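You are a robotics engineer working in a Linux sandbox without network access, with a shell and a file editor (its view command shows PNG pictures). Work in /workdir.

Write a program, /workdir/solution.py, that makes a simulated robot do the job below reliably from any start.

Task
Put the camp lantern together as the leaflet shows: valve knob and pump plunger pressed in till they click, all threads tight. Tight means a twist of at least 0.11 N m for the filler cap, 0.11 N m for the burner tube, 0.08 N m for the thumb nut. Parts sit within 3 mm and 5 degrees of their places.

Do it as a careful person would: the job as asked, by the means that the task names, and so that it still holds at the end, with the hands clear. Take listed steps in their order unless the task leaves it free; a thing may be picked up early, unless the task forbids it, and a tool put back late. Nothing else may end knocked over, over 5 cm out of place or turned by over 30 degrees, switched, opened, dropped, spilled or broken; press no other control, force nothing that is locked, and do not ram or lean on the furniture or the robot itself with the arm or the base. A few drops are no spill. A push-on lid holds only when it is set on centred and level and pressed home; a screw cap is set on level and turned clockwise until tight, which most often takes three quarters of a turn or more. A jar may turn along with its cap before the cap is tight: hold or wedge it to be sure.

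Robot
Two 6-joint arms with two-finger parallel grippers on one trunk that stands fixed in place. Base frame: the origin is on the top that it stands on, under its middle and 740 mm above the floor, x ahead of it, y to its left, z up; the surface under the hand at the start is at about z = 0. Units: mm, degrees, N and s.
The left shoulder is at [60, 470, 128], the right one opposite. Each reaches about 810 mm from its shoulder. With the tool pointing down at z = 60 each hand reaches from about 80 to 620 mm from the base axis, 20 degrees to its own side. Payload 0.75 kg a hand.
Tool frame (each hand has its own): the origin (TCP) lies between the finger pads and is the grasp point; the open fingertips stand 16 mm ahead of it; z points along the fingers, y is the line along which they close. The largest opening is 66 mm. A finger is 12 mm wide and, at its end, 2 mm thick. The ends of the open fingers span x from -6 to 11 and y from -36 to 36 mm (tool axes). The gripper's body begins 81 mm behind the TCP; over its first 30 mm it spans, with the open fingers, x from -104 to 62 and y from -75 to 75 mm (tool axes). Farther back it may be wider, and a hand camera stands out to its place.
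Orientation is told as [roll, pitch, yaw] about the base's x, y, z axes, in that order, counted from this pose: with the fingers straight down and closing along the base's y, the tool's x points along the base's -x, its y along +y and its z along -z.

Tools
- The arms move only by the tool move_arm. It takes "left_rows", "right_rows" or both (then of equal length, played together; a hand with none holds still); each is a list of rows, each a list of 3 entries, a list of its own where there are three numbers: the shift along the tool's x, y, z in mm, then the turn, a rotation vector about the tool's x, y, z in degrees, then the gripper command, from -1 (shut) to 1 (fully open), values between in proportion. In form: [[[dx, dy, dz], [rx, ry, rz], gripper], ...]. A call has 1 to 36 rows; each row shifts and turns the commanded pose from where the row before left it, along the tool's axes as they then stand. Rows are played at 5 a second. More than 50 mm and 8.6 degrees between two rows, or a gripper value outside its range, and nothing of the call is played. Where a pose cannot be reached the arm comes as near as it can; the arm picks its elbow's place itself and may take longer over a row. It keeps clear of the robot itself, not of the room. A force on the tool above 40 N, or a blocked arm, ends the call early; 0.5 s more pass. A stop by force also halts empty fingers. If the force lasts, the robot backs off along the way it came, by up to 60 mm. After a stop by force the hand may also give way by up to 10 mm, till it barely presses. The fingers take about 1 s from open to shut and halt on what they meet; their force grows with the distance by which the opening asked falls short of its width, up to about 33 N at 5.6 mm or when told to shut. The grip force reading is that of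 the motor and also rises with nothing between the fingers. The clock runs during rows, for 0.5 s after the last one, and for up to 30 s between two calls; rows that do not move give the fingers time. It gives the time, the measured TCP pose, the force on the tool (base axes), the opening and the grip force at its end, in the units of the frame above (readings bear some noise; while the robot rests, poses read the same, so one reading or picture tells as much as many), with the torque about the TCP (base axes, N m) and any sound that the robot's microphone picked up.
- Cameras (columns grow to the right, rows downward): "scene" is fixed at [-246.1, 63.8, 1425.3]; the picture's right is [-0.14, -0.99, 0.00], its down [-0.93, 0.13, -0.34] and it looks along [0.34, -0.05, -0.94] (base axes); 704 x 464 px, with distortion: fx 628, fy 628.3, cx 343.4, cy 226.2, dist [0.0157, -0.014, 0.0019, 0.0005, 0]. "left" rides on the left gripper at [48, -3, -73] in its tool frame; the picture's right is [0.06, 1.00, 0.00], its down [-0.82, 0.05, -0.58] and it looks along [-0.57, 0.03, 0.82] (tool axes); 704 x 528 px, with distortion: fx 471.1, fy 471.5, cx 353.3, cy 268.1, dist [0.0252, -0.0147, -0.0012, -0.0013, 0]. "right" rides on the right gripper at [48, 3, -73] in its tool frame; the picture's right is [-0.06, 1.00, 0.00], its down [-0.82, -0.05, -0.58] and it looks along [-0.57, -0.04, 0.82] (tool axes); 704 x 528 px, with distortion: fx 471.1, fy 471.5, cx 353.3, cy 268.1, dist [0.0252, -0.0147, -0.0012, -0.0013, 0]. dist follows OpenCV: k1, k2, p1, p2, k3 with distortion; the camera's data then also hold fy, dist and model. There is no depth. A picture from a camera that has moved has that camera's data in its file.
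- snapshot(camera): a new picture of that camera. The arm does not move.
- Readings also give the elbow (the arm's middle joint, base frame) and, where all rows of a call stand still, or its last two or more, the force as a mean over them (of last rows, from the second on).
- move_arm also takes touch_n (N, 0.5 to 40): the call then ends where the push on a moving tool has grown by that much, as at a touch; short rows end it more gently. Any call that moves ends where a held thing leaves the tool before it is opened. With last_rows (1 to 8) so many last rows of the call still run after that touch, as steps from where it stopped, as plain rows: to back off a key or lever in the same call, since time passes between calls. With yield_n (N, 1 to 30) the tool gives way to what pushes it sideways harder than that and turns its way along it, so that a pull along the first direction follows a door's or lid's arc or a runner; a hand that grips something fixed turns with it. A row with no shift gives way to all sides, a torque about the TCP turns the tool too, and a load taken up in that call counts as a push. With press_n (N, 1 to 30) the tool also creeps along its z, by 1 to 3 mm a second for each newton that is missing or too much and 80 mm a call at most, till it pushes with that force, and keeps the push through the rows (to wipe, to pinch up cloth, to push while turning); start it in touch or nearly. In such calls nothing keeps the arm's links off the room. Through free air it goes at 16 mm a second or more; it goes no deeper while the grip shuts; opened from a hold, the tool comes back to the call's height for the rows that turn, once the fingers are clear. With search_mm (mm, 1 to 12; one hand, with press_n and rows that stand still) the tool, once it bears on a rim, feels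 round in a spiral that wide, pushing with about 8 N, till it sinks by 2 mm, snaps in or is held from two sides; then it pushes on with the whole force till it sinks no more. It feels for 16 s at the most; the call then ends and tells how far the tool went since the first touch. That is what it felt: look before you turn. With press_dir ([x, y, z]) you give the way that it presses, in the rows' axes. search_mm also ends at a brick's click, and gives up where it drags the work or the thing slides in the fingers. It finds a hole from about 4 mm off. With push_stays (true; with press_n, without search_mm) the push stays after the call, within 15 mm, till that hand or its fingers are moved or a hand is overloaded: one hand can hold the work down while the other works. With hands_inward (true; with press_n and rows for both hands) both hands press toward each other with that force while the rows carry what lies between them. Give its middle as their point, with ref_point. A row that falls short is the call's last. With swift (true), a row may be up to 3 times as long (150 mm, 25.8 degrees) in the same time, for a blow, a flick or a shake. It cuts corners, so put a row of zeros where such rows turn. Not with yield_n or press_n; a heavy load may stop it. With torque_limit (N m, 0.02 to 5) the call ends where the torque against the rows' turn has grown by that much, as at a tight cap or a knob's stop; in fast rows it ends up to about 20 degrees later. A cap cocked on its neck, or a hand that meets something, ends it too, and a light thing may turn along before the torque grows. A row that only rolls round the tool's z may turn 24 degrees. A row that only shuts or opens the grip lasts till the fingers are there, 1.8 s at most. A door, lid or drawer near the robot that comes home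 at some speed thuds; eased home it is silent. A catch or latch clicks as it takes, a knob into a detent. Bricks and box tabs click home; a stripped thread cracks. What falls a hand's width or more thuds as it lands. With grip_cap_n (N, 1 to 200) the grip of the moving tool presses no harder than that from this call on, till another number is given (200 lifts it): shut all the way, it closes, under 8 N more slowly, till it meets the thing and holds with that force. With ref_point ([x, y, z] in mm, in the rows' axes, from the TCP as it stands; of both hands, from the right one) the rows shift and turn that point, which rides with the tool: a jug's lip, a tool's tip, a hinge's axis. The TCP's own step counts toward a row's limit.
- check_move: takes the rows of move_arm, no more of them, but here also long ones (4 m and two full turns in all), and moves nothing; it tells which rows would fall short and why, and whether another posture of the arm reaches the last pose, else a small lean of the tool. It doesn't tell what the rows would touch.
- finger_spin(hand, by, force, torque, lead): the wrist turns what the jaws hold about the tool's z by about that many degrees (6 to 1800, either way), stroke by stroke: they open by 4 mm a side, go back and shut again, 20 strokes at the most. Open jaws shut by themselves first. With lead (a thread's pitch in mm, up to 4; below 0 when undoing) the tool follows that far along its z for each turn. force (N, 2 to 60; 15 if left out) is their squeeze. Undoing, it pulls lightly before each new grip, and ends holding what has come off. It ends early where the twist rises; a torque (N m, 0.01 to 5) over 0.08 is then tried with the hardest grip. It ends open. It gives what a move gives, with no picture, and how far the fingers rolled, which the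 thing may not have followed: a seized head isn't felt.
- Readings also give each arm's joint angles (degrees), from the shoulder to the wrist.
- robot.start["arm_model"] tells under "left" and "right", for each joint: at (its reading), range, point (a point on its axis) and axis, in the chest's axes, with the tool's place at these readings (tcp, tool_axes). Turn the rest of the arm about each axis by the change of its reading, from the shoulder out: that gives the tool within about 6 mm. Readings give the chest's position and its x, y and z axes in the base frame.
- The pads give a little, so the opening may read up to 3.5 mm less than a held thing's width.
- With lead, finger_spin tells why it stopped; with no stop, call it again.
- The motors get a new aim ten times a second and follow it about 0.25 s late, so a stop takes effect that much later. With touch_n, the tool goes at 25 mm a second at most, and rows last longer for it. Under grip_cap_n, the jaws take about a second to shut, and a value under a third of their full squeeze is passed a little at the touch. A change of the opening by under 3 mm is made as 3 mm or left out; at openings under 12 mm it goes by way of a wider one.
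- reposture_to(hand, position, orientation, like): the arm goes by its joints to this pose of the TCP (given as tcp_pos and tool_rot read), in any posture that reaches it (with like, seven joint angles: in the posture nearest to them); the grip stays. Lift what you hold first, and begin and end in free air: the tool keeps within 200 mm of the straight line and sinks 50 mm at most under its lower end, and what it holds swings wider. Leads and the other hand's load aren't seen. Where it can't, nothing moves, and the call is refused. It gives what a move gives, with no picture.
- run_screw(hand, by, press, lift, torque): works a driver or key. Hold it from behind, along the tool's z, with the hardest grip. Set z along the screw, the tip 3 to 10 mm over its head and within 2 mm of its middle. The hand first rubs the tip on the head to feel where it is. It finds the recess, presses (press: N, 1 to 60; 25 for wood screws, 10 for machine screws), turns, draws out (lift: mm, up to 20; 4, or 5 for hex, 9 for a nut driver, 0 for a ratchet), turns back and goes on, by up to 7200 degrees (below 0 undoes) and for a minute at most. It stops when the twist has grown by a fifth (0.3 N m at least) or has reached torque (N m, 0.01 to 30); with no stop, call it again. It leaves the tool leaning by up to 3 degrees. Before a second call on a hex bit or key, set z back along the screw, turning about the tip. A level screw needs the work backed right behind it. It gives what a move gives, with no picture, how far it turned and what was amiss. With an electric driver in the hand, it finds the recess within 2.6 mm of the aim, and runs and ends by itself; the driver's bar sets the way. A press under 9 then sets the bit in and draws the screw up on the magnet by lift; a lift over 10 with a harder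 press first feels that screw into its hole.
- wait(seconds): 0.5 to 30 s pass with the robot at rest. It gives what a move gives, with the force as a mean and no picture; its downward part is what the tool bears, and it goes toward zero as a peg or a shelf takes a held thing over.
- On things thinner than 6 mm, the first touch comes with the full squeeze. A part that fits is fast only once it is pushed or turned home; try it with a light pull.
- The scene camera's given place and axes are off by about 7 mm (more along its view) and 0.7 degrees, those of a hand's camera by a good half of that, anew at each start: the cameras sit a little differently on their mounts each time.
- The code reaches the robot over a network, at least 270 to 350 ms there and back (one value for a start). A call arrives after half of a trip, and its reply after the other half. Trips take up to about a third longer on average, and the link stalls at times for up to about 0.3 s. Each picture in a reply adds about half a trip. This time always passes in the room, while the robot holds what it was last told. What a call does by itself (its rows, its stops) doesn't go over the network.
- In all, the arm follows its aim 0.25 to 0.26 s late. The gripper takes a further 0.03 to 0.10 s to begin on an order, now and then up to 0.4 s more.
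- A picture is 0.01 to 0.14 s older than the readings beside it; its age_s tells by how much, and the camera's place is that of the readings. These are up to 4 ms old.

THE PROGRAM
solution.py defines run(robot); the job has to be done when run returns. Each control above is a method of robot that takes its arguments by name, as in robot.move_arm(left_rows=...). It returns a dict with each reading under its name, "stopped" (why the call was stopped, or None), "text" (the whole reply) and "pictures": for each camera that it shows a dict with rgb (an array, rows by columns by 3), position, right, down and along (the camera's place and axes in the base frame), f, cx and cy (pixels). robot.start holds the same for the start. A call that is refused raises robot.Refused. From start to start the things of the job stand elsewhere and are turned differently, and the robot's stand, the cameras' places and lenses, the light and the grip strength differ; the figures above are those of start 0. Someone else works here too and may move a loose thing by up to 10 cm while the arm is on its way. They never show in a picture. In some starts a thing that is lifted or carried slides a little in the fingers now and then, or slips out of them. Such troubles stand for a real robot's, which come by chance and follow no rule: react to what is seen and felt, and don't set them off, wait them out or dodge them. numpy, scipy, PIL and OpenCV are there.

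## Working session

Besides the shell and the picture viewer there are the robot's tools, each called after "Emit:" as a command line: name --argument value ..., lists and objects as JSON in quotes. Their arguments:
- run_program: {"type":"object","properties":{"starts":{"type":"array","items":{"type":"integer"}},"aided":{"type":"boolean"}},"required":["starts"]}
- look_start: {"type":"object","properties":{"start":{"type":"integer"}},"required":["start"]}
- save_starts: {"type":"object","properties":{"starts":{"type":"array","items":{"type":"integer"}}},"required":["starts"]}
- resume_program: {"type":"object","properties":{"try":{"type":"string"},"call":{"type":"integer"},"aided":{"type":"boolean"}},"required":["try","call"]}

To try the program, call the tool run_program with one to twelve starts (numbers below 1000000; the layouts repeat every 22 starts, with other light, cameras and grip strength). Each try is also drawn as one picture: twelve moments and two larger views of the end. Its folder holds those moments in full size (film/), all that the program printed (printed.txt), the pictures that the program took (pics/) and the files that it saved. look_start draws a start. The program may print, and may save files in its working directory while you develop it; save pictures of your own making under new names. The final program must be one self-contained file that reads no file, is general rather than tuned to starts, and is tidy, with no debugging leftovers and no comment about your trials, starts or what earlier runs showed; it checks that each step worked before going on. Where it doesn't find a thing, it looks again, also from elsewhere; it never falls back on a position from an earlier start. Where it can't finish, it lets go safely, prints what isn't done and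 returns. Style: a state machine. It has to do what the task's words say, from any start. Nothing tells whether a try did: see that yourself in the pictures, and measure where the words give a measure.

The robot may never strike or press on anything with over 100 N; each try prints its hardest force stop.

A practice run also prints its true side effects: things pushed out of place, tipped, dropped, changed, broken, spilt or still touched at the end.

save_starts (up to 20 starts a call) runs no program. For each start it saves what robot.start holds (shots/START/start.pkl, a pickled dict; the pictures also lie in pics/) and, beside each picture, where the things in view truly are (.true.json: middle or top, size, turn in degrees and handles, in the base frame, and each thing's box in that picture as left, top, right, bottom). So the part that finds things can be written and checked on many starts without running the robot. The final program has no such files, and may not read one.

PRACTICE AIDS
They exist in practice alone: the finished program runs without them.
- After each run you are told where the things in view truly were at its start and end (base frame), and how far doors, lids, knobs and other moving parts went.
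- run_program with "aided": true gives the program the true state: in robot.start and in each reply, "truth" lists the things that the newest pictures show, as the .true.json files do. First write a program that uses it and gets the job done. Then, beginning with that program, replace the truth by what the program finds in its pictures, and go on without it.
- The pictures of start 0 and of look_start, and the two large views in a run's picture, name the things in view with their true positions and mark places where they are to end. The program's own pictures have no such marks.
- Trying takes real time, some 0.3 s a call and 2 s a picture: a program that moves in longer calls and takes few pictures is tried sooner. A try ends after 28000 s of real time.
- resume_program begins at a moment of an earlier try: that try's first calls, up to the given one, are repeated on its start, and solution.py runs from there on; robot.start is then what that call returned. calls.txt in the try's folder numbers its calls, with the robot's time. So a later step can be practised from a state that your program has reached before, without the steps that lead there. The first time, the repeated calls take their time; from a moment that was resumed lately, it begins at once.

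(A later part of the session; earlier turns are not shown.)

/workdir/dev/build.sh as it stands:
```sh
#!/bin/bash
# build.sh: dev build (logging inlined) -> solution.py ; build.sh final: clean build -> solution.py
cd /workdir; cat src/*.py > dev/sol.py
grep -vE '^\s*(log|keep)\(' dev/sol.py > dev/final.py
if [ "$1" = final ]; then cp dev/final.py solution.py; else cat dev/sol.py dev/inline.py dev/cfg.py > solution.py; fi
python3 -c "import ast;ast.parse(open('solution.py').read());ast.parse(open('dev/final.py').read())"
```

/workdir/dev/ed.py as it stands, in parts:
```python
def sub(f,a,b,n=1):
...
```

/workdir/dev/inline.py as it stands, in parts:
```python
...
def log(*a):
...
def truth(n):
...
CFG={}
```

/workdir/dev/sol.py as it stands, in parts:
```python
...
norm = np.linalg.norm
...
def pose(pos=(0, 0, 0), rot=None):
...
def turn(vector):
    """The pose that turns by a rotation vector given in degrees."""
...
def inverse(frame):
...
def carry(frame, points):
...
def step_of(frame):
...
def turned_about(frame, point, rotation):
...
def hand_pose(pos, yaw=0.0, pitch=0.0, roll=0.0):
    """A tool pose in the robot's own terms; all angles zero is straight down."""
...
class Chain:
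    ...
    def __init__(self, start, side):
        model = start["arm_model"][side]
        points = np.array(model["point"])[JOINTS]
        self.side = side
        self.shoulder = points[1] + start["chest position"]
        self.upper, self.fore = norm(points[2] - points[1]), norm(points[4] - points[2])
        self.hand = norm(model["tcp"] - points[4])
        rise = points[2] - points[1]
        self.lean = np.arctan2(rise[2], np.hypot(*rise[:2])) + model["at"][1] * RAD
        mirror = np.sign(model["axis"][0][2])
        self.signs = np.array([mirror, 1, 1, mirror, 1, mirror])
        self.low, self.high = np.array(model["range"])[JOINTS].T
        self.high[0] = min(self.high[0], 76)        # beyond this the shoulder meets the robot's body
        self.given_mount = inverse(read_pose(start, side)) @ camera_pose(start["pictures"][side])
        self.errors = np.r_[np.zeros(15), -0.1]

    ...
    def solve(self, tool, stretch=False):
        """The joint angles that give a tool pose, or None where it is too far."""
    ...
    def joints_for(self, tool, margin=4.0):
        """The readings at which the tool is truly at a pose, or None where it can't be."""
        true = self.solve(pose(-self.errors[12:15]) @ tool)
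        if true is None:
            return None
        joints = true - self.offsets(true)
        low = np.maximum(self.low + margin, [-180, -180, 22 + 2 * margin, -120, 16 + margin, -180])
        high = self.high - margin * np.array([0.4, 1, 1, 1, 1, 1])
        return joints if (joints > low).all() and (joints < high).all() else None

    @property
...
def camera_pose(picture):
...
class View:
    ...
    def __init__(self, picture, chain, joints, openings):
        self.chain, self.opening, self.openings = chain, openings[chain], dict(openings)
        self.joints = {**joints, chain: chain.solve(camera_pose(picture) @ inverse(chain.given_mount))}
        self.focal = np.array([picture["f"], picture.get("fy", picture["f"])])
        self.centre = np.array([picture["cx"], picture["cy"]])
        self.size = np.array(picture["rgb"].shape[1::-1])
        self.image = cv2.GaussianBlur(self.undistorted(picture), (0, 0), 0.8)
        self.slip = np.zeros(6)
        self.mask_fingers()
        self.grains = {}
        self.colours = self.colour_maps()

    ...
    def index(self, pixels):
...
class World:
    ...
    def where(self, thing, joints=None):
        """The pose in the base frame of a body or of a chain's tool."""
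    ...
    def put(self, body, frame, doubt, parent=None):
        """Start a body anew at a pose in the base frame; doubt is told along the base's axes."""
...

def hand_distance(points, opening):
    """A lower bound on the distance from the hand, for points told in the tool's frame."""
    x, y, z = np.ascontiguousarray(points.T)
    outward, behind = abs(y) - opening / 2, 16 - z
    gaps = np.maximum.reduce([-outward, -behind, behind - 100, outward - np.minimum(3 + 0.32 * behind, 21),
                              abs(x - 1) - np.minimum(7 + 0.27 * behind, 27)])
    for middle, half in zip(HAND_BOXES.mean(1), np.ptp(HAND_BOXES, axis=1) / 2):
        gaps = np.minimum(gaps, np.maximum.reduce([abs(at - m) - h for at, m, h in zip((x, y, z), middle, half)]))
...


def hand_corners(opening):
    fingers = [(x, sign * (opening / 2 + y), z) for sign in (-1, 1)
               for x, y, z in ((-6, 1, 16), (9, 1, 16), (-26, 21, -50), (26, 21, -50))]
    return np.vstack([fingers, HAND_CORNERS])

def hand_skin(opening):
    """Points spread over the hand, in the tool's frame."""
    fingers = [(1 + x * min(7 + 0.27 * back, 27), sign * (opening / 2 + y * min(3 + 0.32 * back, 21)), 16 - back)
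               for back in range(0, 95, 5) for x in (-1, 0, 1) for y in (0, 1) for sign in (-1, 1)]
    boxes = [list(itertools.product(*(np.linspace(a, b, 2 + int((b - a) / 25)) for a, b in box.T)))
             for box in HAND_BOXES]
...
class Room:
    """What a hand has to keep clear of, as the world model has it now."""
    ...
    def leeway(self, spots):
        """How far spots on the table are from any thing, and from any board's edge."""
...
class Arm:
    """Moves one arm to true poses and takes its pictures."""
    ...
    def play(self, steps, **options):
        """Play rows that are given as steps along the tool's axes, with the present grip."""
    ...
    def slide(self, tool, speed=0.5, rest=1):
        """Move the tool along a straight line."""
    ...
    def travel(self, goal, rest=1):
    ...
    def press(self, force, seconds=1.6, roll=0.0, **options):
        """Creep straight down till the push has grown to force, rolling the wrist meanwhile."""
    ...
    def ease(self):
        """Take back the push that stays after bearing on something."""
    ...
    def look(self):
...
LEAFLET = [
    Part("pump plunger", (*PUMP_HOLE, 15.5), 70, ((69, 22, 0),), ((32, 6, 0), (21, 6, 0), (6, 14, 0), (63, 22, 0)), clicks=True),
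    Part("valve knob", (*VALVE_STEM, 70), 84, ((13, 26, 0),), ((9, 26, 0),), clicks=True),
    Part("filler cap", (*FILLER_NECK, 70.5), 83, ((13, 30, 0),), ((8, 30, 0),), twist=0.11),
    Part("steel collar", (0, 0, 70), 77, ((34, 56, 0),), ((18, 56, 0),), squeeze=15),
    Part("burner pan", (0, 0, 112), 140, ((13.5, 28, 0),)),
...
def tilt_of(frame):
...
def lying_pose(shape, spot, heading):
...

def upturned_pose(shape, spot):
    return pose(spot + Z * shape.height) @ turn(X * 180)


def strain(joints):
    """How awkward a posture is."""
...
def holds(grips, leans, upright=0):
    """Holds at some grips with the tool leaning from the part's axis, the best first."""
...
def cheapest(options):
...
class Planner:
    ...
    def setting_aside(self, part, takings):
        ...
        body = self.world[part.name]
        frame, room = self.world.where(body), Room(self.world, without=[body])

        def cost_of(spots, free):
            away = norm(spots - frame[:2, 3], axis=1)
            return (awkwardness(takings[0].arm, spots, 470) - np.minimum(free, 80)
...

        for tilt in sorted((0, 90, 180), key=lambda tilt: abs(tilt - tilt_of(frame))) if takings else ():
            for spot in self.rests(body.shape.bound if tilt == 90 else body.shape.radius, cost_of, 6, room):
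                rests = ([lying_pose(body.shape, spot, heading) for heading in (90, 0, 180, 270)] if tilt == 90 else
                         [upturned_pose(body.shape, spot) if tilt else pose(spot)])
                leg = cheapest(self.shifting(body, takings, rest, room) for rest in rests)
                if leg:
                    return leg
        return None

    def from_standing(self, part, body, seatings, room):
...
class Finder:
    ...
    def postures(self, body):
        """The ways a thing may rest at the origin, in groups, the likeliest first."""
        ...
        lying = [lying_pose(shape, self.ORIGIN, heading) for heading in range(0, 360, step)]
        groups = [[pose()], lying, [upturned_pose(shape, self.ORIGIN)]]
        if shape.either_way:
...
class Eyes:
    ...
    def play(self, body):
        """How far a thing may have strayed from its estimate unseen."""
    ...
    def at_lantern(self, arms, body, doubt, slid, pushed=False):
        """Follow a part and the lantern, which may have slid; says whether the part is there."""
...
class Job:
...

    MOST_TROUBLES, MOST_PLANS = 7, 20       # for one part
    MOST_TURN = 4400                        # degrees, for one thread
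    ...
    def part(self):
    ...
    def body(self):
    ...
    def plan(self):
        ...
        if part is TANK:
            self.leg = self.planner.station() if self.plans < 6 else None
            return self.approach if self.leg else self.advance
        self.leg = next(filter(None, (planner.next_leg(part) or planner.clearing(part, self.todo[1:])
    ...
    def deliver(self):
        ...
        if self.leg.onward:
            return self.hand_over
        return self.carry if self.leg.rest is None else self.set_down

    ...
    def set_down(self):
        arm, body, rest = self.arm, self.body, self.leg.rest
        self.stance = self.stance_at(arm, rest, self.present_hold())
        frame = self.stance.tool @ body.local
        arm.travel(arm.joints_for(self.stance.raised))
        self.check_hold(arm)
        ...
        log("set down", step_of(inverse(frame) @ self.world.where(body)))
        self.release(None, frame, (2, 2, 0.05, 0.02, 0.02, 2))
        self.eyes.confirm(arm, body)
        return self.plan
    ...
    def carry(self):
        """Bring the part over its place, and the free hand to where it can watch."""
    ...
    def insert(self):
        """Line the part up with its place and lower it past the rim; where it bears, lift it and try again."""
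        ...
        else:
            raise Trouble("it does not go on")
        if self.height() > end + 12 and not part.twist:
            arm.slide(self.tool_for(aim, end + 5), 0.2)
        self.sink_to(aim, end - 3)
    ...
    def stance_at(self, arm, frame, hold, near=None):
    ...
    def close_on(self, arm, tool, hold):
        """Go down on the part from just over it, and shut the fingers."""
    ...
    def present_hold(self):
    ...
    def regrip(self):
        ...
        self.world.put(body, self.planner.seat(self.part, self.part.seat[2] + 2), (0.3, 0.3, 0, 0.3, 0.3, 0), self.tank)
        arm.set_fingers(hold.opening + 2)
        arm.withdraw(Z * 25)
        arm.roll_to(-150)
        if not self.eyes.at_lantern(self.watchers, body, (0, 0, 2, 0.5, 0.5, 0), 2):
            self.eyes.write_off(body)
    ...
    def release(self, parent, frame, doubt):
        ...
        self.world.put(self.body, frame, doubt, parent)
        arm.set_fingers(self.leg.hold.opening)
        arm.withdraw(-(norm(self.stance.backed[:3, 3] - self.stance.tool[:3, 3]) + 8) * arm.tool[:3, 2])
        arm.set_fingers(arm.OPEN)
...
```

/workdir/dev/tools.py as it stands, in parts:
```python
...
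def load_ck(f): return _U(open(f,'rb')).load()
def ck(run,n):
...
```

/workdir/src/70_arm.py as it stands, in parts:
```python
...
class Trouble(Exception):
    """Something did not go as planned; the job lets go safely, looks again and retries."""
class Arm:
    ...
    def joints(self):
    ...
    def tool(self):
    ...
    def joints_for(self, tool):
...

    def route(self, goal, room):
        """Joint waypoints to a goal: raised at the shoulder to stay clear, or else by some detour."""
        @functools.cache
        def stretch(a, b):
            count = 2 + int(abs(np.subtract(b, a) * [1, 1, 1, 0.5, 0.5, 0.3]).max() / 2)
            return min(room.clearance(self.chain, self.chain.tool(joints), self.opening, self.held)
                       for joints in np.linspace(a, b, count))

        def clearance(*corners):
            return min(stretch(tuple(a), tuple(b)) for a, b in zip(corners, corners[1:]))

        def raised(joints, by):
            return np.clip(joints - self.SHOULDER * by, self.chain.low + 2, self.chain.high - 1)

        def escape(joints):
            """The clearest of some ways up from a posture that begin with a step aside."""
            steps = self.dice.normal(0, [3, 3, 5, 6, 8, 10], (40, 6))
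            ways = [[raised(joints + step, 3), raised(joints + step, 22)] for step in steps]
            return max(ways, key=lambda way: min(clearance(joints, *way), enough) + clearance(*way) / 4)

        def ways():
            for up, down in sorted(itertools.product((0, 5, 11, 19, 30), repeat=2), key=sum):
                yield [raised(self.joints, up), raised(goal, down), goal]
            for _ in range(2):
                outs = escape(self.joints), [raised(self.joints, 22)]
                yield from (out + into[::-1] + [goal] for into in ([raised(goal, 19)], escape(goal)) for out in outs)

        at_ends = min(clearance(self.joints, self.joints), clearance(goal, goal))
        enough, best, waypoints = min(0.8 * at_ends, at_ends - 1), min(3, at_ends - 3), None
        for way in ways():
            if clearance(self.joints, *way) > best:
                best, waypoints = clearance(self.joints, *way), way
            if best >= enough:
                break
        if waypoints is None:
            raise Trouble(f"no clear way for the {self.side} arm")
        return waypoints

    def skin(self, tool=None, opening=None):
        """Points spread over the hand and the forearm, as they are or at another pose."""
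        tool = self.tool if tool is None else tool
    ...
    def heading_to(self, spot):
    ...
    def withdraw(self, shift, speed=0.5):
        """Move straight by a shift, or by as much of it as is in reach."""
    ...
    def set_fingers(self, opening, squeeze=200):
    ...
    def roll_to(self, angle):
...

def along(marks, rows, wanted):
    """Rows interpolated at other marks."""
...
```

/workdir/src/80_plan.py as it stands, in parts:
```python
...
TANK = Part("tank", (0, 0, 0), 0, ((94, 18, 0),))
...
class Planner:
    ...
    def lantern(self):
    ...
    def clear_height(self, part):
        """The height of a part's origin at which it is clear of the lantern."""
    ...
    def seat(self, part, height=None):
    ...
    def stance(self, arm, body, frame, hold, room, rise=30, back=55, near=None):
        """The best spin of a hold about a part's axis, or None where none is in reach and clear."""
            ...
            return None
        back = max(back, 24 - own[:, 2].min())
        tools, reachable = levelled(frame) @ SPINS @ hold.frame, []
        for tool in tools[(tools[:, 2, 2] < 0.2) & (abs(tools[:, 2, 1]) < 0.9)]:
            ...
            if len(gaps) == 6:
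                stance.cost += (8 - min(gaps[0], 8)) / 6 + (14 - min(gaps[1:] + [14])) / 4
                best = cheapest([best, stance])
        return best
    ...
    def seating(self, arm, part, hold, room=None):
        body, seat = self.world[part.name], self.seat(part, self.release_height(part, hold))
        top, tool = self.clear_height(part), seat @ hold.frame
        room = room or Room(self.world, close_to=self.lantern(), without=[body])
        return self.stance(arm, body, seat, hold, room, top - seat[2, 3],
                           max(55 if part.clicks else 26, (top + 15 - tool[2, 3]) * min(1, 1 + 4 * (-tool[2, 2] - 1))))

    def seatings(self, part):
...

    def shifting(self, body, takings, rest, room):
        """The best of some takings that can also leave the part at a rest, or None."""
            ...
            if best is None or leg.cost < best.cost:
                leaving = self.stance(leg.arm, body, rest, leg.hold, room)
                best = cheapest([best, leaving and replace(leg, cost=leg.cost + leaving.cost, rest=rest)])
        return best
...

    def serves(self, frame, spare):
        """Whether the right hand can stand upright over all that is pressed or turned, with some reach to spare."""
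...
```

View /workdir/dev/a.png

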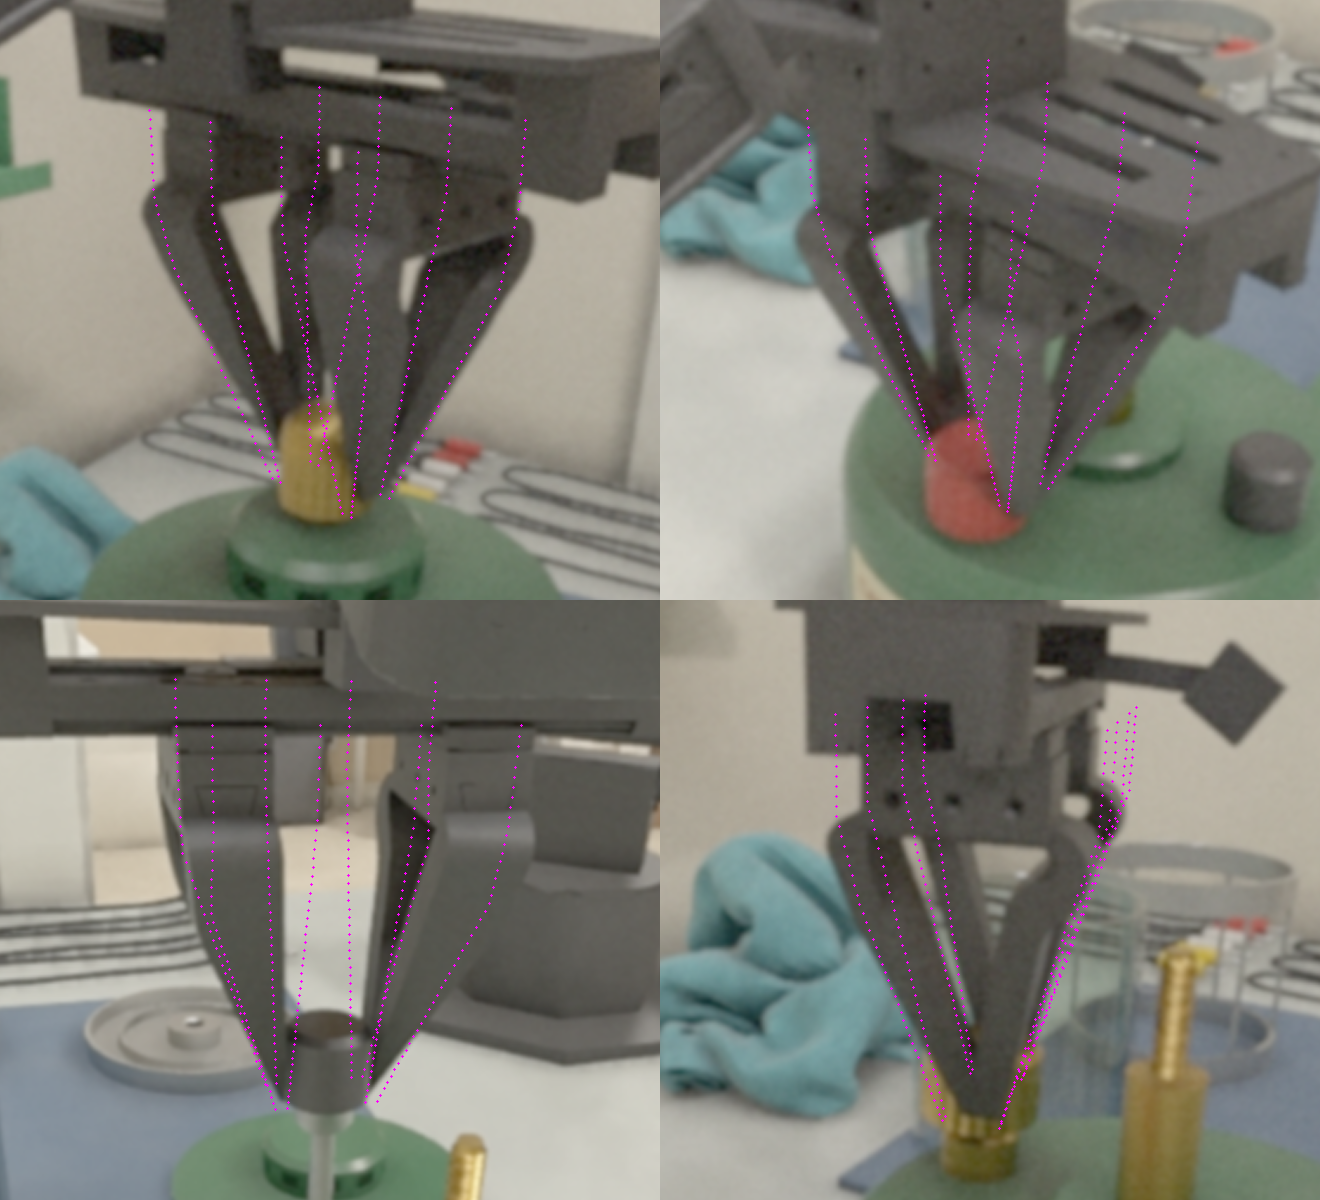

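```bash
cd /workdir && cp -r src dev/src_026 && cat dev/ed.py && cat > dev/e1.py <<'EOF'
import sys; sys.path.insert(0,'/workdir/dev')
from ed import sub
# joint bounds
sub('30','''        self.high[0] = min(self.high[0], 76)        # beyond this the shoulder meets the robot's body
''','''        # The shoulder stays off the robot's body, and neither elbow nor wrist is stretched out.
        self.low = np.maximum(self.low, [-180, -180, 18, -120, 16, -180])
        self.high = np.minimum(self.high, [76, 180, 180, 120, 180, 180])
''')
sub('30','''        low = np.maximum(self.low + margin, [-180, -180, 22 + 2 * margin, -120, 16 + margin, -180])
        high = self.high - margin * np.array([0.4, 1, 1, 1, 1, 1])
        return joints if (joints > low).all() and (joints < high).all() else None
''','''        margins = margin * np.array([0.4, 1, 2, 1, 1, 1])
        return joints if (joints > self.low + margins).all() and (joints < self.high - margins).all() else None
''')
sub('40','''        self.joints = {**joints, chain: chain.solve(camera_pose(picture) @ inverse(chain.given_mount))}''',
'''        self.joints = {**joints, chain: chain.solve(camera_pose(picture) @ inverse(chain.given_mount), stretch=True)}''')
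# finger model
sub('60','''def hand_distance(points, opening):''','''def finger_section(behind):
    """A finger's half width and its thickness at some distance behind its tip."""
    return np.minimum(6.5 + 0.32 * behind, 29), np.minimum(2.5 + 0.37 * behind, 24)


def hand_distance(points, opening):''')
sub('60','''    gaps = np.maximum.reduce([-outward, -behind, behind - 100, outward - np.minimum(3 + 0.32 * behind, 21),
                              abs(x - 1) - np.minimum(7 + 0.27 * behind, 27)])
''','''    wide, thick = finger_section(behind)
    gaps = np.maximum.reduce([-outward, -behind, behind - 100, outward - thick, abs(x - 1) - wide])
''')
sub('60','''((-6, 1, 16), (9, 1, 16), (-26, 21, -50), (26, 21, -50))]''','''((-6, 1, 16), (9, 1, 16), (-27, 24, -50), (29, 24, -50))]''')
sub('60','''    fingers = [(1 + x * min(7 + 0.27 * back, 27), sign * (opening / 2 + y * min(3 + 0.32 * back, 21)), 16 - back)
               for back in range(0, 95, 5) for x in (-1, 0, 1) for y in (0, 1) for sign in (-1, 1)]
''','''    fingers = [(1 + x * wide, sign * (opening / 2 + y * thick), 16 - behind)
               for behind in range(0, 95, 5) for wide, thick in [finger_section(behind)]
               for x in (-1, 0, 1) for y in (0, 1) for sign in (-1, 1)]
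''')
# router
s=open('/workdir/src/70_arm.py').read()
a=s.index("    def route(self, goal, room):"); b=s.index("    def skin(self")
s=s[:a]+'''    def route(self, goal, room):
        """Joint waypoints to a goal: raised at the shoulder to stay clear, or else by some detour."""
        @functools.cache
        def gap(*joints):
            return room.clearance(self.chain, self.chain.tool(np.array(joints)), self.opening, self.held)

        def clear(care, *way):
            """Whether a way has room, of which less is asked near its tight ends."""
            return all(gap(*joints) > min(20 * care, *(gap(*end) - 3 + care * (2 + 0.6 * apart(joints, end))
                                                       for end in (self.joints, goal)))
                       for a, b in zip(way, way[1:]) for joints in np.linspace(b, a, 2 + int(apart(a, b) / 2)))

        def raised(joints, by):
            return joints - self.SHOULDER * min(by, joints[1] - self.chain.low[1] - 2)

        arcs = [[raised(self.joints, up), raised(goal, down), goal]
                for up, down in sorted(itertools.product((0, 5, 11, 19, 30), repeat=2), key=sum)]
        for cares, effort in (((1, 0.7), 150), ((0.45,), 300), ((0.15,), 900)):
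            way = next((arc for care in cares for arc in arcs if clear(care, self.joints, *arc)), None)
            way = way or self.detour(goal, functools.partial(clear, cares[-1]), effort)
            log("route", self.side, cares, way and len(way), any(way is arc for arc in arcs))
            if way:
                return way
        raise Trouble(f"no clear way for the {self.side} arm")

    def detour(self, goal, clear, effort):
        """Waypoints found by growing two random trees of clear ways together, or None."""
        low = np.maximum(np.minimum(self.joints, goal) - [12, 35, 20, 25, 25, 45], self.chain.low + 2)
        high = np.minimum(np.maximum(self.joints, goal) + [12, 3, 25, 25, 25, 45], self.chain.high - 1)
        trees = [[self.joints]], [[goal]]

        def grow(tree, toward, most):
            way = min(tree, key=lambda way: apart(way[-1], toward))
            step = way[-1] + (toward - way[-1]) * min(1, most / apart(way[-1], toward))
            if clear(way[-1], step):
                tree.append(way + [step])
            return tree[-1][-1] is step

        for own, other in [trees, trees[::-1]] * effort:
            if grow(own, self.dice.uniform(low, high), 7) and grow(other, own[-1][-1], np.inf):
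                ahead, way = trees[0][-1][1:] + trees[1][-1][-2::-1], [self.joints]
                while ahead:
                    farthest = next((k for k in range(len(ahead) - 1, 0, -1) if clear(way[-1], ahead[k])), 0)
                    way, ahead = way + [ahead[farthest]], ahead[farthest + 1:]
                return way[1:]
        return None

'''+s[b:]
s=s.replace('''def along(marks, rows, wanted):''','''def apart(a, b):
    """How far two postures are from each other, in degrees weighted by how much they move the hand."""
    return norm((a - b) * [1, 1, 1, 0.5, 0.5, 0.3]) + 1e-9


def along(marks, rows, wanted):''')
open('/workdir/src/70_arm.py','w').write(s)
# stance
sub('80','''        back = max(back, 24 - own[:, 2].min())
''','''        back = max(back, 16 + 8 * self.spare - own[:, 2].min())
''')
sub('80','''                stance.cost += (8 - min(gaps[0], 8)) / 6 + (14 - min(gaps[1:] + [14])) / 4
''','''                above = [room.clearance(arm.chain, pose(Z * height) @ stance.backed, arm.OPEN) for height in (40, 90)]
                stance.cost += (8 - min(gaps[0], 8)) / 6 + (14 - min(*gaps[1:], 14)) / 4 + (14 - min(*above, 14)) / 10
''')
sub('80','''        top, tool = self.clear_height(part), seat @ hold.frame
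        room = room or Room(self.world, close_to=self.lantern(), without=[body])
        return self.stance(arm, body, seat, hold, room, top - seat[2, 3],
                           max(55 if part.clicks else 26, (top + 15 - tool[2, 3]) * min(1, 1 + 4 * (-tool[2, 2] - 1))))
''','''        top, tool = self.clear_height(part), seat @ hold.frame
        room = room or Room(self.world, close_to=self.lantern(), without=[body])
        over_top = (top + 15 - tool[2, 3]) * min(1, 1 + 4 * (-tool[2, 2] - 1))
        return self.stance(arm, body, seat, hold, room, top - seat[2, 3], max(55 if part.clicks else 20, over_top))
''')
sub('80','''    def shifting(self, body, takings, rest, room):''','''    def leaving(self, arm, body, rest, hold, room):
        """The stance that leaves a part at a rest or, if the fingertips stand out below it, just over it."""
        drops = (0,) if self.spare else (0, 4, 8)
        return next(filter(None, (self.stance(arm, body, pose(Z * drop) @ rest, hold, room) for drop in drops)), None)

    def shifting(self, body, takings, rest, room):''')
sub('80','''                leaving = self.stance(leg.arm, body, rest, leg.hold, room)
''','''                leaving = self.leaving(leg.arm, body, rest, leg.hold, room)
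''')
s=open('/workdir/src/80_plan.py').read()
a=s.index("    def serves(self")
s=s[:a]+'''    def serves(self, frame, parts, spare):
        """Whether the right hand can stand upright over the places of some parts, with some reach to spare."""
        arm = self.arms[0]
        spots = [carry(frame, (*part.seat[:2], part.gate + part.grips[0][0] + 14)) for part in parts]
        return all(arm.chain.joints_for(hand_pose(spot, arm.heading_to(spot)) @ pose(-X * spare)) is not None
                   for spot in spots)

    def station(self, parts):
        """The leg that slides the tank to where some parts can be fitted, or None if there is no need or way."""
        shoulder, frame = self.arms[0].chain.shoulder[:2], self.world.where(self.tank)
        room, radius = Room(self.world, without=self.lantern()), self.tank.shape.radius

        def cost_of(spots, free):
            return (2 * np.maximum(norm(spots - shoulder, axis=1), 440) - np.minimum(free, 40)
                    + 0.8 * norm(spots - frame[:2, 3], axis=1))

        spots = self.rests(radius, cost_of, 400, room, apart=1)
        ways = np.linspace(frame[:2, 3], np.reshape(spots, (-1, 3))[:, :2], 20)
        gaps = np.min(room.leeway(ways.reshape(-1, 2)), axis=0).reshape(20, -1) - radius
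        rests = [pose(spot, frame[:3, :3]) for spot, free in zip(spots, gaps.T) if free.min() > min(free[0], 4) - 1]
        upright = [part for part in parts if part.clicks or part.twist]
        fittings = [part for part in upright if any(part.seat[:2])] or upright
        for some, spare in [(upright, 16), (upright, 10)] + [(fittings, spare) for spare in (10, 6, 2, -2)]:
            if self.serves(frame, some, spare - 5):
                break
            rest = next((rest for rest in rests if self.serves(rest, some, spare)), None)
            if rest is not None:
                takings = self.takings(TANK, Room(self.world, self.lantern(), [self.tank]))
                return self.shifting(self.tank, takings, rest, room)
        return None


'''
open('/workdir/src/80_plan.py','w').write(s)
sub('90','self.planner.station() if self.plans < 6','self.planner.station(self.todo) if self.plans < 5')
sub('90','MOST_TROUBLES, MOST_PLANS = 7, 20 ','MOST_TROUBLES, MOST_PLANS = 10, 26')
sub('90','''        self.stance = self.stance_at(arm, rest, self.present_hold())
        frame = self.stance.tool @ body.local
''','''        room, hold = Room(self.world, without=[body], extra=arm.other.skin()), self.present_hold()
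        self.stance = (self.planner.leaving(arm, body, rest, hold, room)
                       or self.fitter.leaving(arm, body, rest, hold, room))
        if self.stance is None:
            raise Trouble("the hand has no room to put it down")
        frame = self.stance.tool @ body.local
''')
sub('90','''        self.release(None, frame, (2, 2, 0.05, 0.02, 0.02, 2))
''','''        self.release(None, pose(rest[:3, 3], frame[:3, :3]), (2, 2, 0.05, 0.02, 0.02, 2))
''')
sub('90','''        else:
            raise Trouble("it does not go on")
''','''        else:
            self.eyes.lost.add(self.tank)
            raise Trouble("it does not go on")
''')
sub('90','''        arm.set_fingers(hold.opening + 2)
        arm.withdraw(Z * 25)
        arm.roll_to(-150)
''','''        room, tool = Room(self.world, self.planner.lantern(), [body]), arm.tool
        roll = max((-150, -165, -135, -120, -105), key=lambda roll: min(
            3, room.clearance(arm.chain, tool @ turn(Z * (roll - arm.roll)), hold.opening)))
        arm.set_fingers(hold.width + 8)
        arm.withdraw(Z * 25)
        arm.asked = hold.opening
        arm.roll_to(roll)
''')
sub('90','''        arm.set_fingers(self.leg.hold.opening)
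''','''        arm.set_fingers(self.leg.hold.width + 8 if self.fast else self.leg.hold.opening)
''')
EOF
python dev/e1.py && dev/build.sh && cat dev/t5.py | head -50
```

```text
def sub(f,a,b,n=1):
    import glob
    f=glob.glob('/workdir/src/'+f+'*')[0]; s=open(f).read(); assert s.count(a)>=1,(f,a); assert n==0 or s.count(a)==n,(f,a,s.count(a)); open(f,'w').write(s.replace(a,b))
from tools import *
LAST=int(sys.argv[1])
for st in map(int,sys.argv[2:]):
    w,arms,T=true_world(st); P=Planner(w,arms,1); F=Planner(w,arms,0); t0=time.time(); out=[]
    tank=w['tank']; sh=arms[0].chain.shoulder[:2]; r=norm(w.middle(tank)[:2]-sh); leg=P.station()
    if leg: out.append('tank %d->%d %s'%(r,norm(leg.rest[:2,3]-sh),leg.arm.side[0]+'%.0f'%leg.cost)); w.put(tank,leg.rest,[1]*6)
    for i,part in enumerate(LEAFLET[:LAST]):
        b=w[part.name]; o=part.name.split()[1][:4]+':'
        if not b.known: out.append(o+'?'); continue
        for k in range(6):
            leg=P.next_leg(part) or P.clearing(part,LEAFLET[i+1:])
            if not leg: o+='~'; leg=F.next_leg(part) or F.clearing(part,LEAFLET[i+1:])
            if not leg: o+='FAIL'; break
            lean=round(np.arctan2(-leg.hold.frame[0,2],-leg.hold.frame[2,2])/RAD)
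            if leg.part is not part: o+='[%s]'%leg.part.name.split()[1]
            o+='%s%s(%.0f)'%(leg.arm.side[0],'%+d'%lean if lean else '',leg.cost)
            if leg.onward: o+='=>'+leg.onward.arm.side[0]+'@%d'%(leg.hold.frame@[0,0,7,1])[2]
            if leg.rest is None: break
            o+='>'; w.put(w[leg.part.name],leg.rest,[1]*6)
        w.put(b,P.seat(part),[1]*6,tank); out.append(o)
    print(st,'%.0fs'%(time.time()-t0),' '.join(out),flush=True)
```

```bash
cd /workdir && cat > dev/e2.py <<'EOF'
import sys; sys.path.insert(0,'/workdir/dev')
from ed import sub
sub('80','''@functools.cache
def on_its_side(shape):
    """A shape lying at the origin, tipped so that it rests on both of its ends."""
    def lifted(tilt):
        frame = turn(Y * tilt) @ pose(-shape.middle)
        return pose(-Z * carry(frame, shape.hull)[:, 2].min()) @ frame
    return min(map(lifted, range(80, 101)), key=lambda frame: carry(frame, shape.middle)[2])
''','''def grounded(shape, rotation):
    """A shape's pose when it is turned some way and touches the table with its middle over the origin."""
    frame = pose(rot=rotation[:3, :3]) @ pose(-shape.middle)
    return pose(-Z * carry(frame, shape.hull)[:, 2].min()) @ frame


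@functools.cache
def on_its_side(shape):
    """A shape lying at the origin, tipped so that it rests on both of its ends."""
    return min((grounded(shape, turn(Y * tilt)) for tilt in range(80, 101)),
               key=lambda frame: carry(frame, shape.middle)[2])
''')
sub('80','''def upturned_pose(shape, spot):
    return pose(spot + Z * shape.height) @ turn(X * 180)


''','')
sub('84','[upturned_pose(shape, self.ORIGIN)]','[grounded(shape, turn(X * 180))]')
sub('80','''        for tilt in sorted((0, 90, 180), key=lambda tilt: abs(tilt - tilt_of(frame))) if takings else ():
            for spot in self.rests(body.shape.bound if tilt == 90 else body.shape.radius, cost_of, 6, room):
                rests = ([lying_pose(body.shape, spot, heading) for heading in (90, 0, 180, 270)] if tilt == 90 else
                         [upturned_pose(body.shape, spot) if tilt else pose(spot)])
                leg = cheapest(self.shifting(body, takings, rest, room) for rest in rests)
                if leg:
                    return leg
        return None
''','''        postures = sorted((pose(), on_its_side(shape), grounded(shape, turn(X * 180))),
                          key=lambda posture: abs(tilt_of(posture) - tilt_of(frame)))
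        if body.held:       # the last resort: just as it hangs from an upright hand
            postures.append(grounded(shape, turn(Y * 180) @ body.local))
        for posture in postures if takings else ():
            upright = abs(posture[2, 2]) > 0.999
            for spot in self.rests(shape.radius if upright else shape.bound, cost_of, 6, room):
                leg = cheapest(self.shifting(body, takings, pose(spot) @ turn(Z * heading) @ posture, room)
                               for heading in ((0,) if upright else (90, 0, 180, 270)))
                if leg:
                    return leg
        return None
''')
sub('80','''        frame, room = self.world.where(body), Room(self.world, without=[body])

        def cost_of(spots, free):
            away''','''        shape, frame, room = body.shape, self.world.where(body), Room(self.world, without=[body])

        def cost_of(spots, free):
            away''')
EOF
python dev/e2.py && dev/build.sh && cd dev && sed -i 's/leg=P.station()/leg=P.station(LEAFLET)/' t5.py && python - <<'EOF'
s=open('t5.py').read()
s=s.replace("        if not b.known:","""        if i==3:
            leg=P.station(LEAFLET[3:])
            if leg: out.append('TANK->%d'%norm(leg.rest[:2,3]-sh)); w.put(tank,leg.rest,[1]*6)
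        if not b.known:""")
open('t5.py','w').write(s)
EOF
export OMP_NUM_THREADS=1; (python t5.py 11 0 1 2 3 4 5 6 7 8 9 10 > /tmp/a.txt 2>&1 &  python t5.py 11 11 12 13 14 15 16 17 18 19 20 21 > /tmp/b.txt 2>&1; wait); cat /tmp/a.txt /tmp/b.txt | cut -c1-250
```

```text
0 4s plun:l-90(8)=>r@21 knob:l-15(11)>r(2) cap:l(4) coll:l-30(7) pan:r(1) tube:l(5)>r(0) mant:l(11)>r(4) glob:r-15(4) guar:r-15(4) hood:r(1) nut:r(3)
1 5s plun:l+90(9)=>r@21 knob:l(10)>r(1) cap:l(11)>r(2) coll:l-15(5) pan:r(1) tube:l(5)>r(0) mant:r-15(8) glob:r(3) guar:r(3) hood:r(0) nut:l+45(23)>r(2)
2 11s plun:r+105(29)>l+75(12)=>r@33 knob:l(9)>r(2) cap:l(4) coll:l-30(8) pan:r(1) tube:l(6)>r(1) mant:r-15(3) glob:r-15(5) guar:r-15(5) hood:r(2) nut:l+15(14)>r(4)
3 4s tank 485->440 r0 plun:l-90(9)=>r@32 knob:l(8)>r(1) cap:l(8)>r(2) coll:l(5)>r(0) pan:r(1) tube:l(5)>r(0) mant:l(6)>r(1) glob:r-15(4) guar:r-15(4) hood:r(1) nut:r(4)
4 8s tank 555->475 r2 plun:l+90(8)=>r@32 knob:l(9)>r(3) cap:l(2) coll:l(3) pan:r(1) tube:l(11)>r(4) mant:l+90(13)=>r@15 glob:r-15(6) guar:r-15(6) hood:r-15(3) nut:l+15(20)>r(6)
5 5s plun:l-90(5)=>r@32 knob:l(9)>r(1) cap:l(8)>r(2) coll:l-30(8) pan:r(1) tube:l(6)>r(1) mant:r-15(4) glob:r-15(4) guar:r-15(5) hood:r(1) nut:l(13)>r(4)
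6 4s plun:l-90(10)=>r@21 knob:l(8)>r(1) cap:l(9)>r(2) coll:l-30(7) pan:r(1) tube:l(6)>r(1) mant:l(8)>r(3) glob:r-15(5) guar:r-15(5) hood:r(2) nut:l(10)>r(3)
7 8s plun:l+75(19)>l+90(6)=>r@32 knob:l(8)>r(1) cap:l(4) coll:l-30(8) pan:r(1) tube:l(6)>r(1) mant:r-15(4) glob:r-15(5) guar:r-15(5) hood:r(2) nut:l(12)>r(3)
8 18s plun:[tube]l(0)>l-90(16)>l-90(5)=>r@32 knob:l(8)>r(1) cap:l(8)>r(2) coll:l-30(9) pan:r(1) tube:l(7)>r(2) mant:l(10)>r-15(3) glob:r-15(6) guar:r-15(6) hood:r(3) nut:l(12)>r(5)
9 4s tank 518->440 r0 plun:l-90(6)=>r@32 knob:l(8)>r(1) cap:l(8)>r(2) coll:l-30(9) pan:r(1) tube:l(6)>r(0) mant:r-15(4) glob:r-15(4) guar:r-15(4) hood:r(1) nut:l(9)>r(2)
10 5s plun:l+90(7)=>r@32 knob:l(8)>r(1) cap:l+15(11)>r(2) coll:l-30(8) pan:r(1) tube:l(7)>r(2) mant:l(8)>r-15(3) glob:r-15(5) guar:r-15(5) hood:r(3) nut:l(11)>r(4)
11 5s tank 503->440 r0 plun:l+75(9)=>r@33 knob:l+15(11)>r(1) cap:l(8)>r(2) coll:l-30(9) pan:r(1) tube:l(6)>r(0) mant:l(6)>r(1) glob:r-15(4) guar:r-15(4) hood:r(1) nut:l(9)>r(2)
12 5s tank 487->440 r0 plun:l-75(11)=>r@33 knob:l(8)>r(1) cap:l(8)>r(2) coll:l(5)>r(0) pan:r(1) tube:l(6)>r(0) mant:r-15(4) glob:r-15(4) guar:r-15(4) hood:r(1) nut:l(9)>r(2)
13 5s tank 495->440 r0 plun:l-120(16)=>r@30 knob:l(8)>r(1) cap:l+15(11)>r(2) coll:l(5)>r(0) pan:r(1) tube:l(6)>r(0) mant:r-15(3) glob:r-15(4) guar:r-15(4) hood:r(1) nut:l(10)>r(2)
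14 4s plun:l+90(8)=>r@6 knob:l(8)>r(1) cap:l(9)>r(2) coll:l-30(8) pan:r(1) tube:l(7)>r(2) mant:r-15(7) glob:r-15(5) guar:r-15(6) hood:r(3) nut:l(11)>r(4)
15 7s plun:l-90(8)=>r@32 knob:l(8)>r(2) cap:l(9)>r(3) coll:l-30(8) pan:r(1) tube:l(7)>r(1) mant:l+105(16)=>r@15 glob:r-15(5) guar:r-15(5) hood:r(2) nut:l(12)>r(5)
16 5s tank 483->440 r0 plun:l-90(6)=>r@32 knob:l(9)>r(1) cap:l(8)>r(2) coll:l-30(8) pan:r(1) tube:l(6)>r(0) mant:r-30(8) glob:r-15(4) guar:r-15(4) hood:r(1) nut:l+30(16)>r(3)
17 5s plun:l-90(8)=>r@32 knob:? cap:? coll:l-30(7) pan:r(1) tube:l(6)>r(1) mant:l+105(15)=>r@15 glob:r-15(5) guar:r-15(5) hood:r(1) nut:l(13)>r(4)
18 5s tank 499->440 r0 plun:l-90(6)=>r@32 knob:l(8)>r(1) cap:l(8)>r(2) coll:l-30(8) pan:r(1) tube:l(6)>r(0) mant:r-30(9) glob:r-15(4) guar:r-15(4) hood:r(1) nut:l+30(16)>r(2)
19 4s tank 503->441 r0 plun:l-90(8)=>r@21 knob:l(8)>r(1) cap:l(8)>r(2) coll:l-30(10) pan:r(1) tube:l(6)>r(0) mant:r-30(9) glob:r-15(4) guar:r-15(4) hood:r(1) nut:l(9)>r(2)
20 7s plun:l-90(7)=>r@32 knob:l(8)>r(2) cap:l(3) coll:l-30(8) pan:r(1) tube:l(6)>r(1) mant:l-105(14)=>r@15 glob:r-15(5) guar:r-15(5) hood:r(2) nut:l(11)>r(4)
21 8s tank 586->464 l2 plun:[knob]l(4)>l-90(9)=>r@5 knob:l(10)>r(3) cap:l(12)>r(4) coll:l(2) pan:r(1) tube:l(9)>r(4) mant:l-30(7) glob:r-15(5) guar:r-15(5) hood:r(2) nut:l-15(16)>r(5)
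```

```bash
cd /workdir/dev && cat > t31.py <<'EOF'
from tools import *
import sol,collections
class Stop(Exception): pass
stats=collections.Counter(); slow=[]
def follow(self,wp,*a,**k): self.world.joints[self.chain]=wp[-1]
def stop(*a,**k): raise Stop
orig=Arm.route
def route(self,goal,room):
    t=time.time(); L=[]; sol.log=lambda *a:L.append(a)
    try: way=orig(self,goal,room)
    except Trouble: print('NOWAY',cur); stats['noway']+=1; raise
    a=L[-1]; stats[(a[2],a[4])]+=1
    c=[self.joints]+way; length=sum(apart(x,y) for x,y in zip(c,c[1:]))
    if not a[4] or time.time()-t>1.5: slow.append((cur,self.side[0],a[2],a[3],a[4],round(length/apart(self.joints,goal),1),round(time.time()-t,1)))
    return way
Arm.route=route; Arm.follow=follow; Arm.look=stop; Arm.command=stop
for run in sys.argv[1:]:
  for f in sorted(glob.glob('/workdir/runs/%s/ck*.pkl'%run)):
    job,name,n=load_ck(f)
    if name not in('approach','carry','set_down','hand_over','deliver','plan'): continue
    job=ck(run,n); sol.log=lambda *a:None; cur=(run[-2:],n,name,job.todo[0].name[-5:] if job.todo else '')
    for a in job.arms: a.chain.low=np.maximum(a.chain.low,[-180,-180,18,-120,16,-180]); a.chain.high=np.minimum(a.chain.high,[76,180,180,120,180,180])
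    job.eyes.in_hand=lambda *a,**k:True
    try:
        st=getattr(job,name)
        for k in range(4): st=st()
    except Stop: pass
    except Exception as e: print(cur,repr(e)[:80])
print(stats)
for s in slow: print(s)
EOF
export OMP_NUM_THREADS=1; (python t31.py 026_start64 026_start61 > /tmp/a.txt 2>&1 &  python t31.py 026_start48 026_start45 > /tmp/b.txt 2>&1; wait); cat /tmp/a.txt /tmp/b.txt | cut -c1-200 | head -70
```

```text
Counter({((1, 0.7), True): 183, ((1, 0.7), False): 7, ((0.45,), False): 2, ((0.45,), True): 1})
(('64', 811, 'deliver', 'b nut'), 'l', (1, 0.7), 4, False, np.float64(1.8), 0.2)
(('64', 812, 'set_down', 'b nut'), 'l', (1, 0.7), 4, False, np.float64(1.8), 0.2)
(('64', 829, 'plan', 'b nut'), 'l', (1, 0.7), 2, False, np.float64(1.0), 0.1)
(('64', 843, 'deliver', 'b nut'), 'r', (1, 0.7), 4, False, np.float64(1.7), 0.8)
(('64', 844, 'carry', 'b nut'), 'r', (0.45,), 3, False, np.float64(1.6), 1.1)
(('61', 791, 'plan', 'b nut'), 'l', (1, 0.7), 3, False, np.float64(1.0), 0.1)
(('61', 791, 'plan', 'b nut'), 'r', (0.45,), 4, False, np.float64(1.1), 0.8)
(('61', 802, 'deliver', 'b nut'), 'r', (1, 0.7), 3, False, np.float64(1.5), 0.1)
(('61', 803, 'carry', 'b nut'), 'r', (1, 0.7), 3, False, np.float64(1.5), 0.4)
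Counter({((1, 0.7), True): 133, ((1, 0.7), False): 9})
(('45', 47, 'deliver', 'unger'), 'l', (1, 0.7), 3, False, np.float64(1.8), 0.4)
(('45', 48, 'set_down', 'unger'), 'l', (1, 0.7), 3, False, np.float64(1.3), 0.4)
(('45', 50, 'plan', 'unger'), 'l', (1, 0.7), 3, False, np.float64(1.4), 0.4)
(('45', 51, 'set_down', 'unger'), 'l', (1, 0.7), 3, False, np.float64(1.4), 0.4)
(('45', 55, 'plan', 'unger'), 'l', (1, 0.7), 3, False, np.float64(1.4), 0.4)
(('45', 56, 'set_down', 'unger'), 'l', (1, 0.7), 3, False, np.float64(1.8), 0.4)
(('45', 60, 'plan', 'unger'), 'l', (1, 0.7), 3, False, np.float64(1.9), 0.4)
(('45', 61, 'set_down', 'unger'), 'l', (1, 0.7), 3, False, np.float64(1.9), 0.4)
(('45', 66, 'set_down', 'unger'), 'l', (1, 0.7), 3, False, np.float64(1.6), 0.3)
```

```bash
cd /workdir && cat > dev/cfg.py <<'EOF'
CFG['resume']=('026_start53',578)
def exp(job):
    arm=job.arm; w=job.world; body=job.body
    def tr(tag):
        arm.other.look(); log(tag,truth('burner tube'),truth('tank'),'roll',arm.roll)
    def series(tag,f,n=10):
        T=[]
        for k in range(n): f(); T.append(arm.twist)
        log(tag,T,'mean %.3f'%np.mean(T[2:]))
    def plain(by,rows=1,**o):
        arm.aim=arm.aim+np.r_[np.zeros(5),by*arm.chain.signs[5]]
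        return arm.play([np.r_[0,0,0,0,0,by/rows]]*rows,**o)
    tr('start')
    series('press',lambda:arm.press(3,0.2,6),12); tr('after press')
    arm.ease()
    series('plain',lambda:plain(6),12); tr('after plain')
    series('rest',lambda:arm.rest(1),6)
    for T in (0.11,0.13,0.15,0.17,0.19):
        arm.set_fingers(20); arm.roll_to(-60); arm.set_fingers(0)
        r=plain(40,8,torque_limit=T); log('limit',T,bool(r['stopped']),arm.roll+60,arm.twist)
    tr('after limits')
    arm.set_fingers(26); arm.roll_to(-60)
    series('free',lambda:plain(6),12)
    w.put(body,job.planner.seat(job.part),(0.3,0.3,0,0.3,0.3,0),job.tank)
    arm.withdraw(Z*70); arm.set_fingers(66)
    room=Room(w,job.planner.lantern(),[body],arm.other.skin())
    opts=[(h,job.planner.stance(arm,body,w.where(body),h,room,0)) for h in holds(((10,24,0),),(45,-45,60,-60))]
    log([(round(180-tilt_of(h.frame)),s and s.cost) for h,s in opts])
    h,s=min([o for o in opts if o[1]],key=lambda o:o[1].cost+o[0].cost)
    arm.travel(arm.joints_for(s.backed)); job.eyes.at_lantern(job.watchers,body,(0,0,1,.5,.5,0),2)
    own=inverse(w.where(body))@s.tool
    arm.asked=h.opening; arm.slide(s.tool@pose(-Z*26),0.8,rest=2)
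    job.eyes.at_lantern(job.watchers,body,(0,0,1,.5,.5,0),1)
    tool=w.where(body)@own
    job.close_on(arm,tool,h); tr('side gripped')
    axis=w.where(job.tank)[:3,3]
    for k in range(1,7):
        arm.slide(turned_about(tool,axis,turn(Z*-5*k)),0.3); tr('swing %d'%(5*k)); log('   ',arm.heard,step_of(inverse(tool)@arm.tool))
    job.eyes.at_lantern(job.watchers,body,(1,1,1,1,1,0),2)
    arm.set_fingers(h.opening); arm.withdraw(-60*arm.tool[:3,2]); tr('end')
    return 'stop'
CFG['hook']={'snug':exp}
EOF
dev/build.sh
```

```text
(no output)
```

Emit:
resume_program --try "026_start53" --call 578 --aided true

```text
start 53: the program crashed; ended at 998 s after 0 calls; force stops 0; side effects: camp burner is still touched; picture: runs/027_start53/film.png
truly, at the start (base frame, mm): lantern tank middle [394.0, -73.0, 70.0], turned -165.0 degrees; steel collar middle [438.0, 223.0, 27.0], turned -69.0 degrees; burner pan middle [285.0, -435.0, 13.0], turned -90.0 degrees; mesh mantle middle [323.0, 84.0, 29.0], turned -152.0 degrees; lantern globe middle [443.0, -279.0, 56.0], turned 142.0 degrees; globe guard middle [442.0, -472.0, 53.0], turned -99.0 degrees; lantern hood middle [268.0, -268.0, 19.0], turned 163.0 degrees; filler cap middle [346.0, 191.0, 16.0], turned 31.0 degrees; valve knob middle [216.0, 157.0, 10.0], turned 105.0 degrees; pump plunger middle [373.0, 257.0, 13.0], turned 123.0 degrees; burner tube middle [410.0, 80.0, 71.0], turned -90.0 degrees; thumb nut middle [275.0, 80.0, 19.0], turned -90.0 degrees; green parts board middle [345.0, 150.0, 12.0], turned -90.0 degrees; blue parts board middle [360.0, -360.0, 3.0], turned -90.0 degrees; lantern leaflet middle [625.0, 215.0, 133.0], turned -90.0 degrees; teal t-shirt middle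 [619.0, -312.0, 30.0], its own corners (two of the hem, then the upper outer ends) [[627.0, -351.0, 4.0], [572.0, -338.0, 1.0], [615.0, -250.0, 1.0], [685.0, -375.0, 1.0]], the middle of its top edge [661.0, -315.0, 3.0], 20% lying open
truly, at the end (base frame, mm): lantern tank middle [322.0, -113.0, 70.0], turned -167.0 degrees; steel collar middle [322.0, -113.0, 91.0], turned -133.0 degrees; burner pan middle [322.0, -113.0, 119.0], turned -54.0 degrees; mesh mantle middle [323.0, 84.0, 29.0], turned -152.0 degrees; lantern globe middle [443.0, -279.0, 56.0], turned 143.0 degrees; globe guard middle [442.0, -472.0, 53.0], turned -99.0 degrees; lantern hood middle [268.0, -268.0, 19.0], turned 163.0 degrees; filler cap middle [374.0, -101.0, 80.0], turned -62.0 degrees; valve knob middle [310.0, -60.0, 80.0], turned 34.0 degrees; pump plunger middle [270.0, -125.0, 53.0], turned 60.0 degrees; burner tube middle [322.0, -113.0, 191.0], turned -140.0 degrees; thumb nut middle [275.0, 80.0, 19.0], turned -90.0 degrees; blue parts board middle [360.0, -360.0, 3.0], turned -90.0 degrees; green parts board middle [345.0, 150.0, 12.0], turned -90.0 degrees; teal t-shirt middle [619.0, -312.0, 30.0], its own corners (two of the hem, then the upper outer ends) [[627.0, -351.0, 4.0], [572.0, -338.0, 1.0], [615.0, -250.0, 1.0], [685.0, -375.0, 1.0]], the middle of its top edge [661.0, -315.0, 3.0], 20% lying open
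Traceback (most recent call last):
  File "solution.py", line 2668, in run
    job,name,SPY.n=_U(open('/workdir/runs/%s/ck%04d.pkl'%CFG['resume'],'rb')).load()
                      ~~~~^^^^^^^^^^^^^^^^^^^^^^^^^^^^^^^^^^^^^^^^^^^^^^^^^^
FileNotFoundError: [Errno 2] No such file or directory: '/workdir/runs/026_start53/ck0578.pkl'
```

```bash
cd /workdir && ls runs/026_start53/ck05[5-9]*; sed -i "s/578)/564)/" dev/cfg.py && dev/build.sh
```

```text
runs/026_start53/ck0552.pkl
runs/026_start53/ck0564.pkl
runs/026_start53/ck0592.pkl
runs/026_start53/ck0596.pkl
runs/026_start53/ck0598.pkl
```

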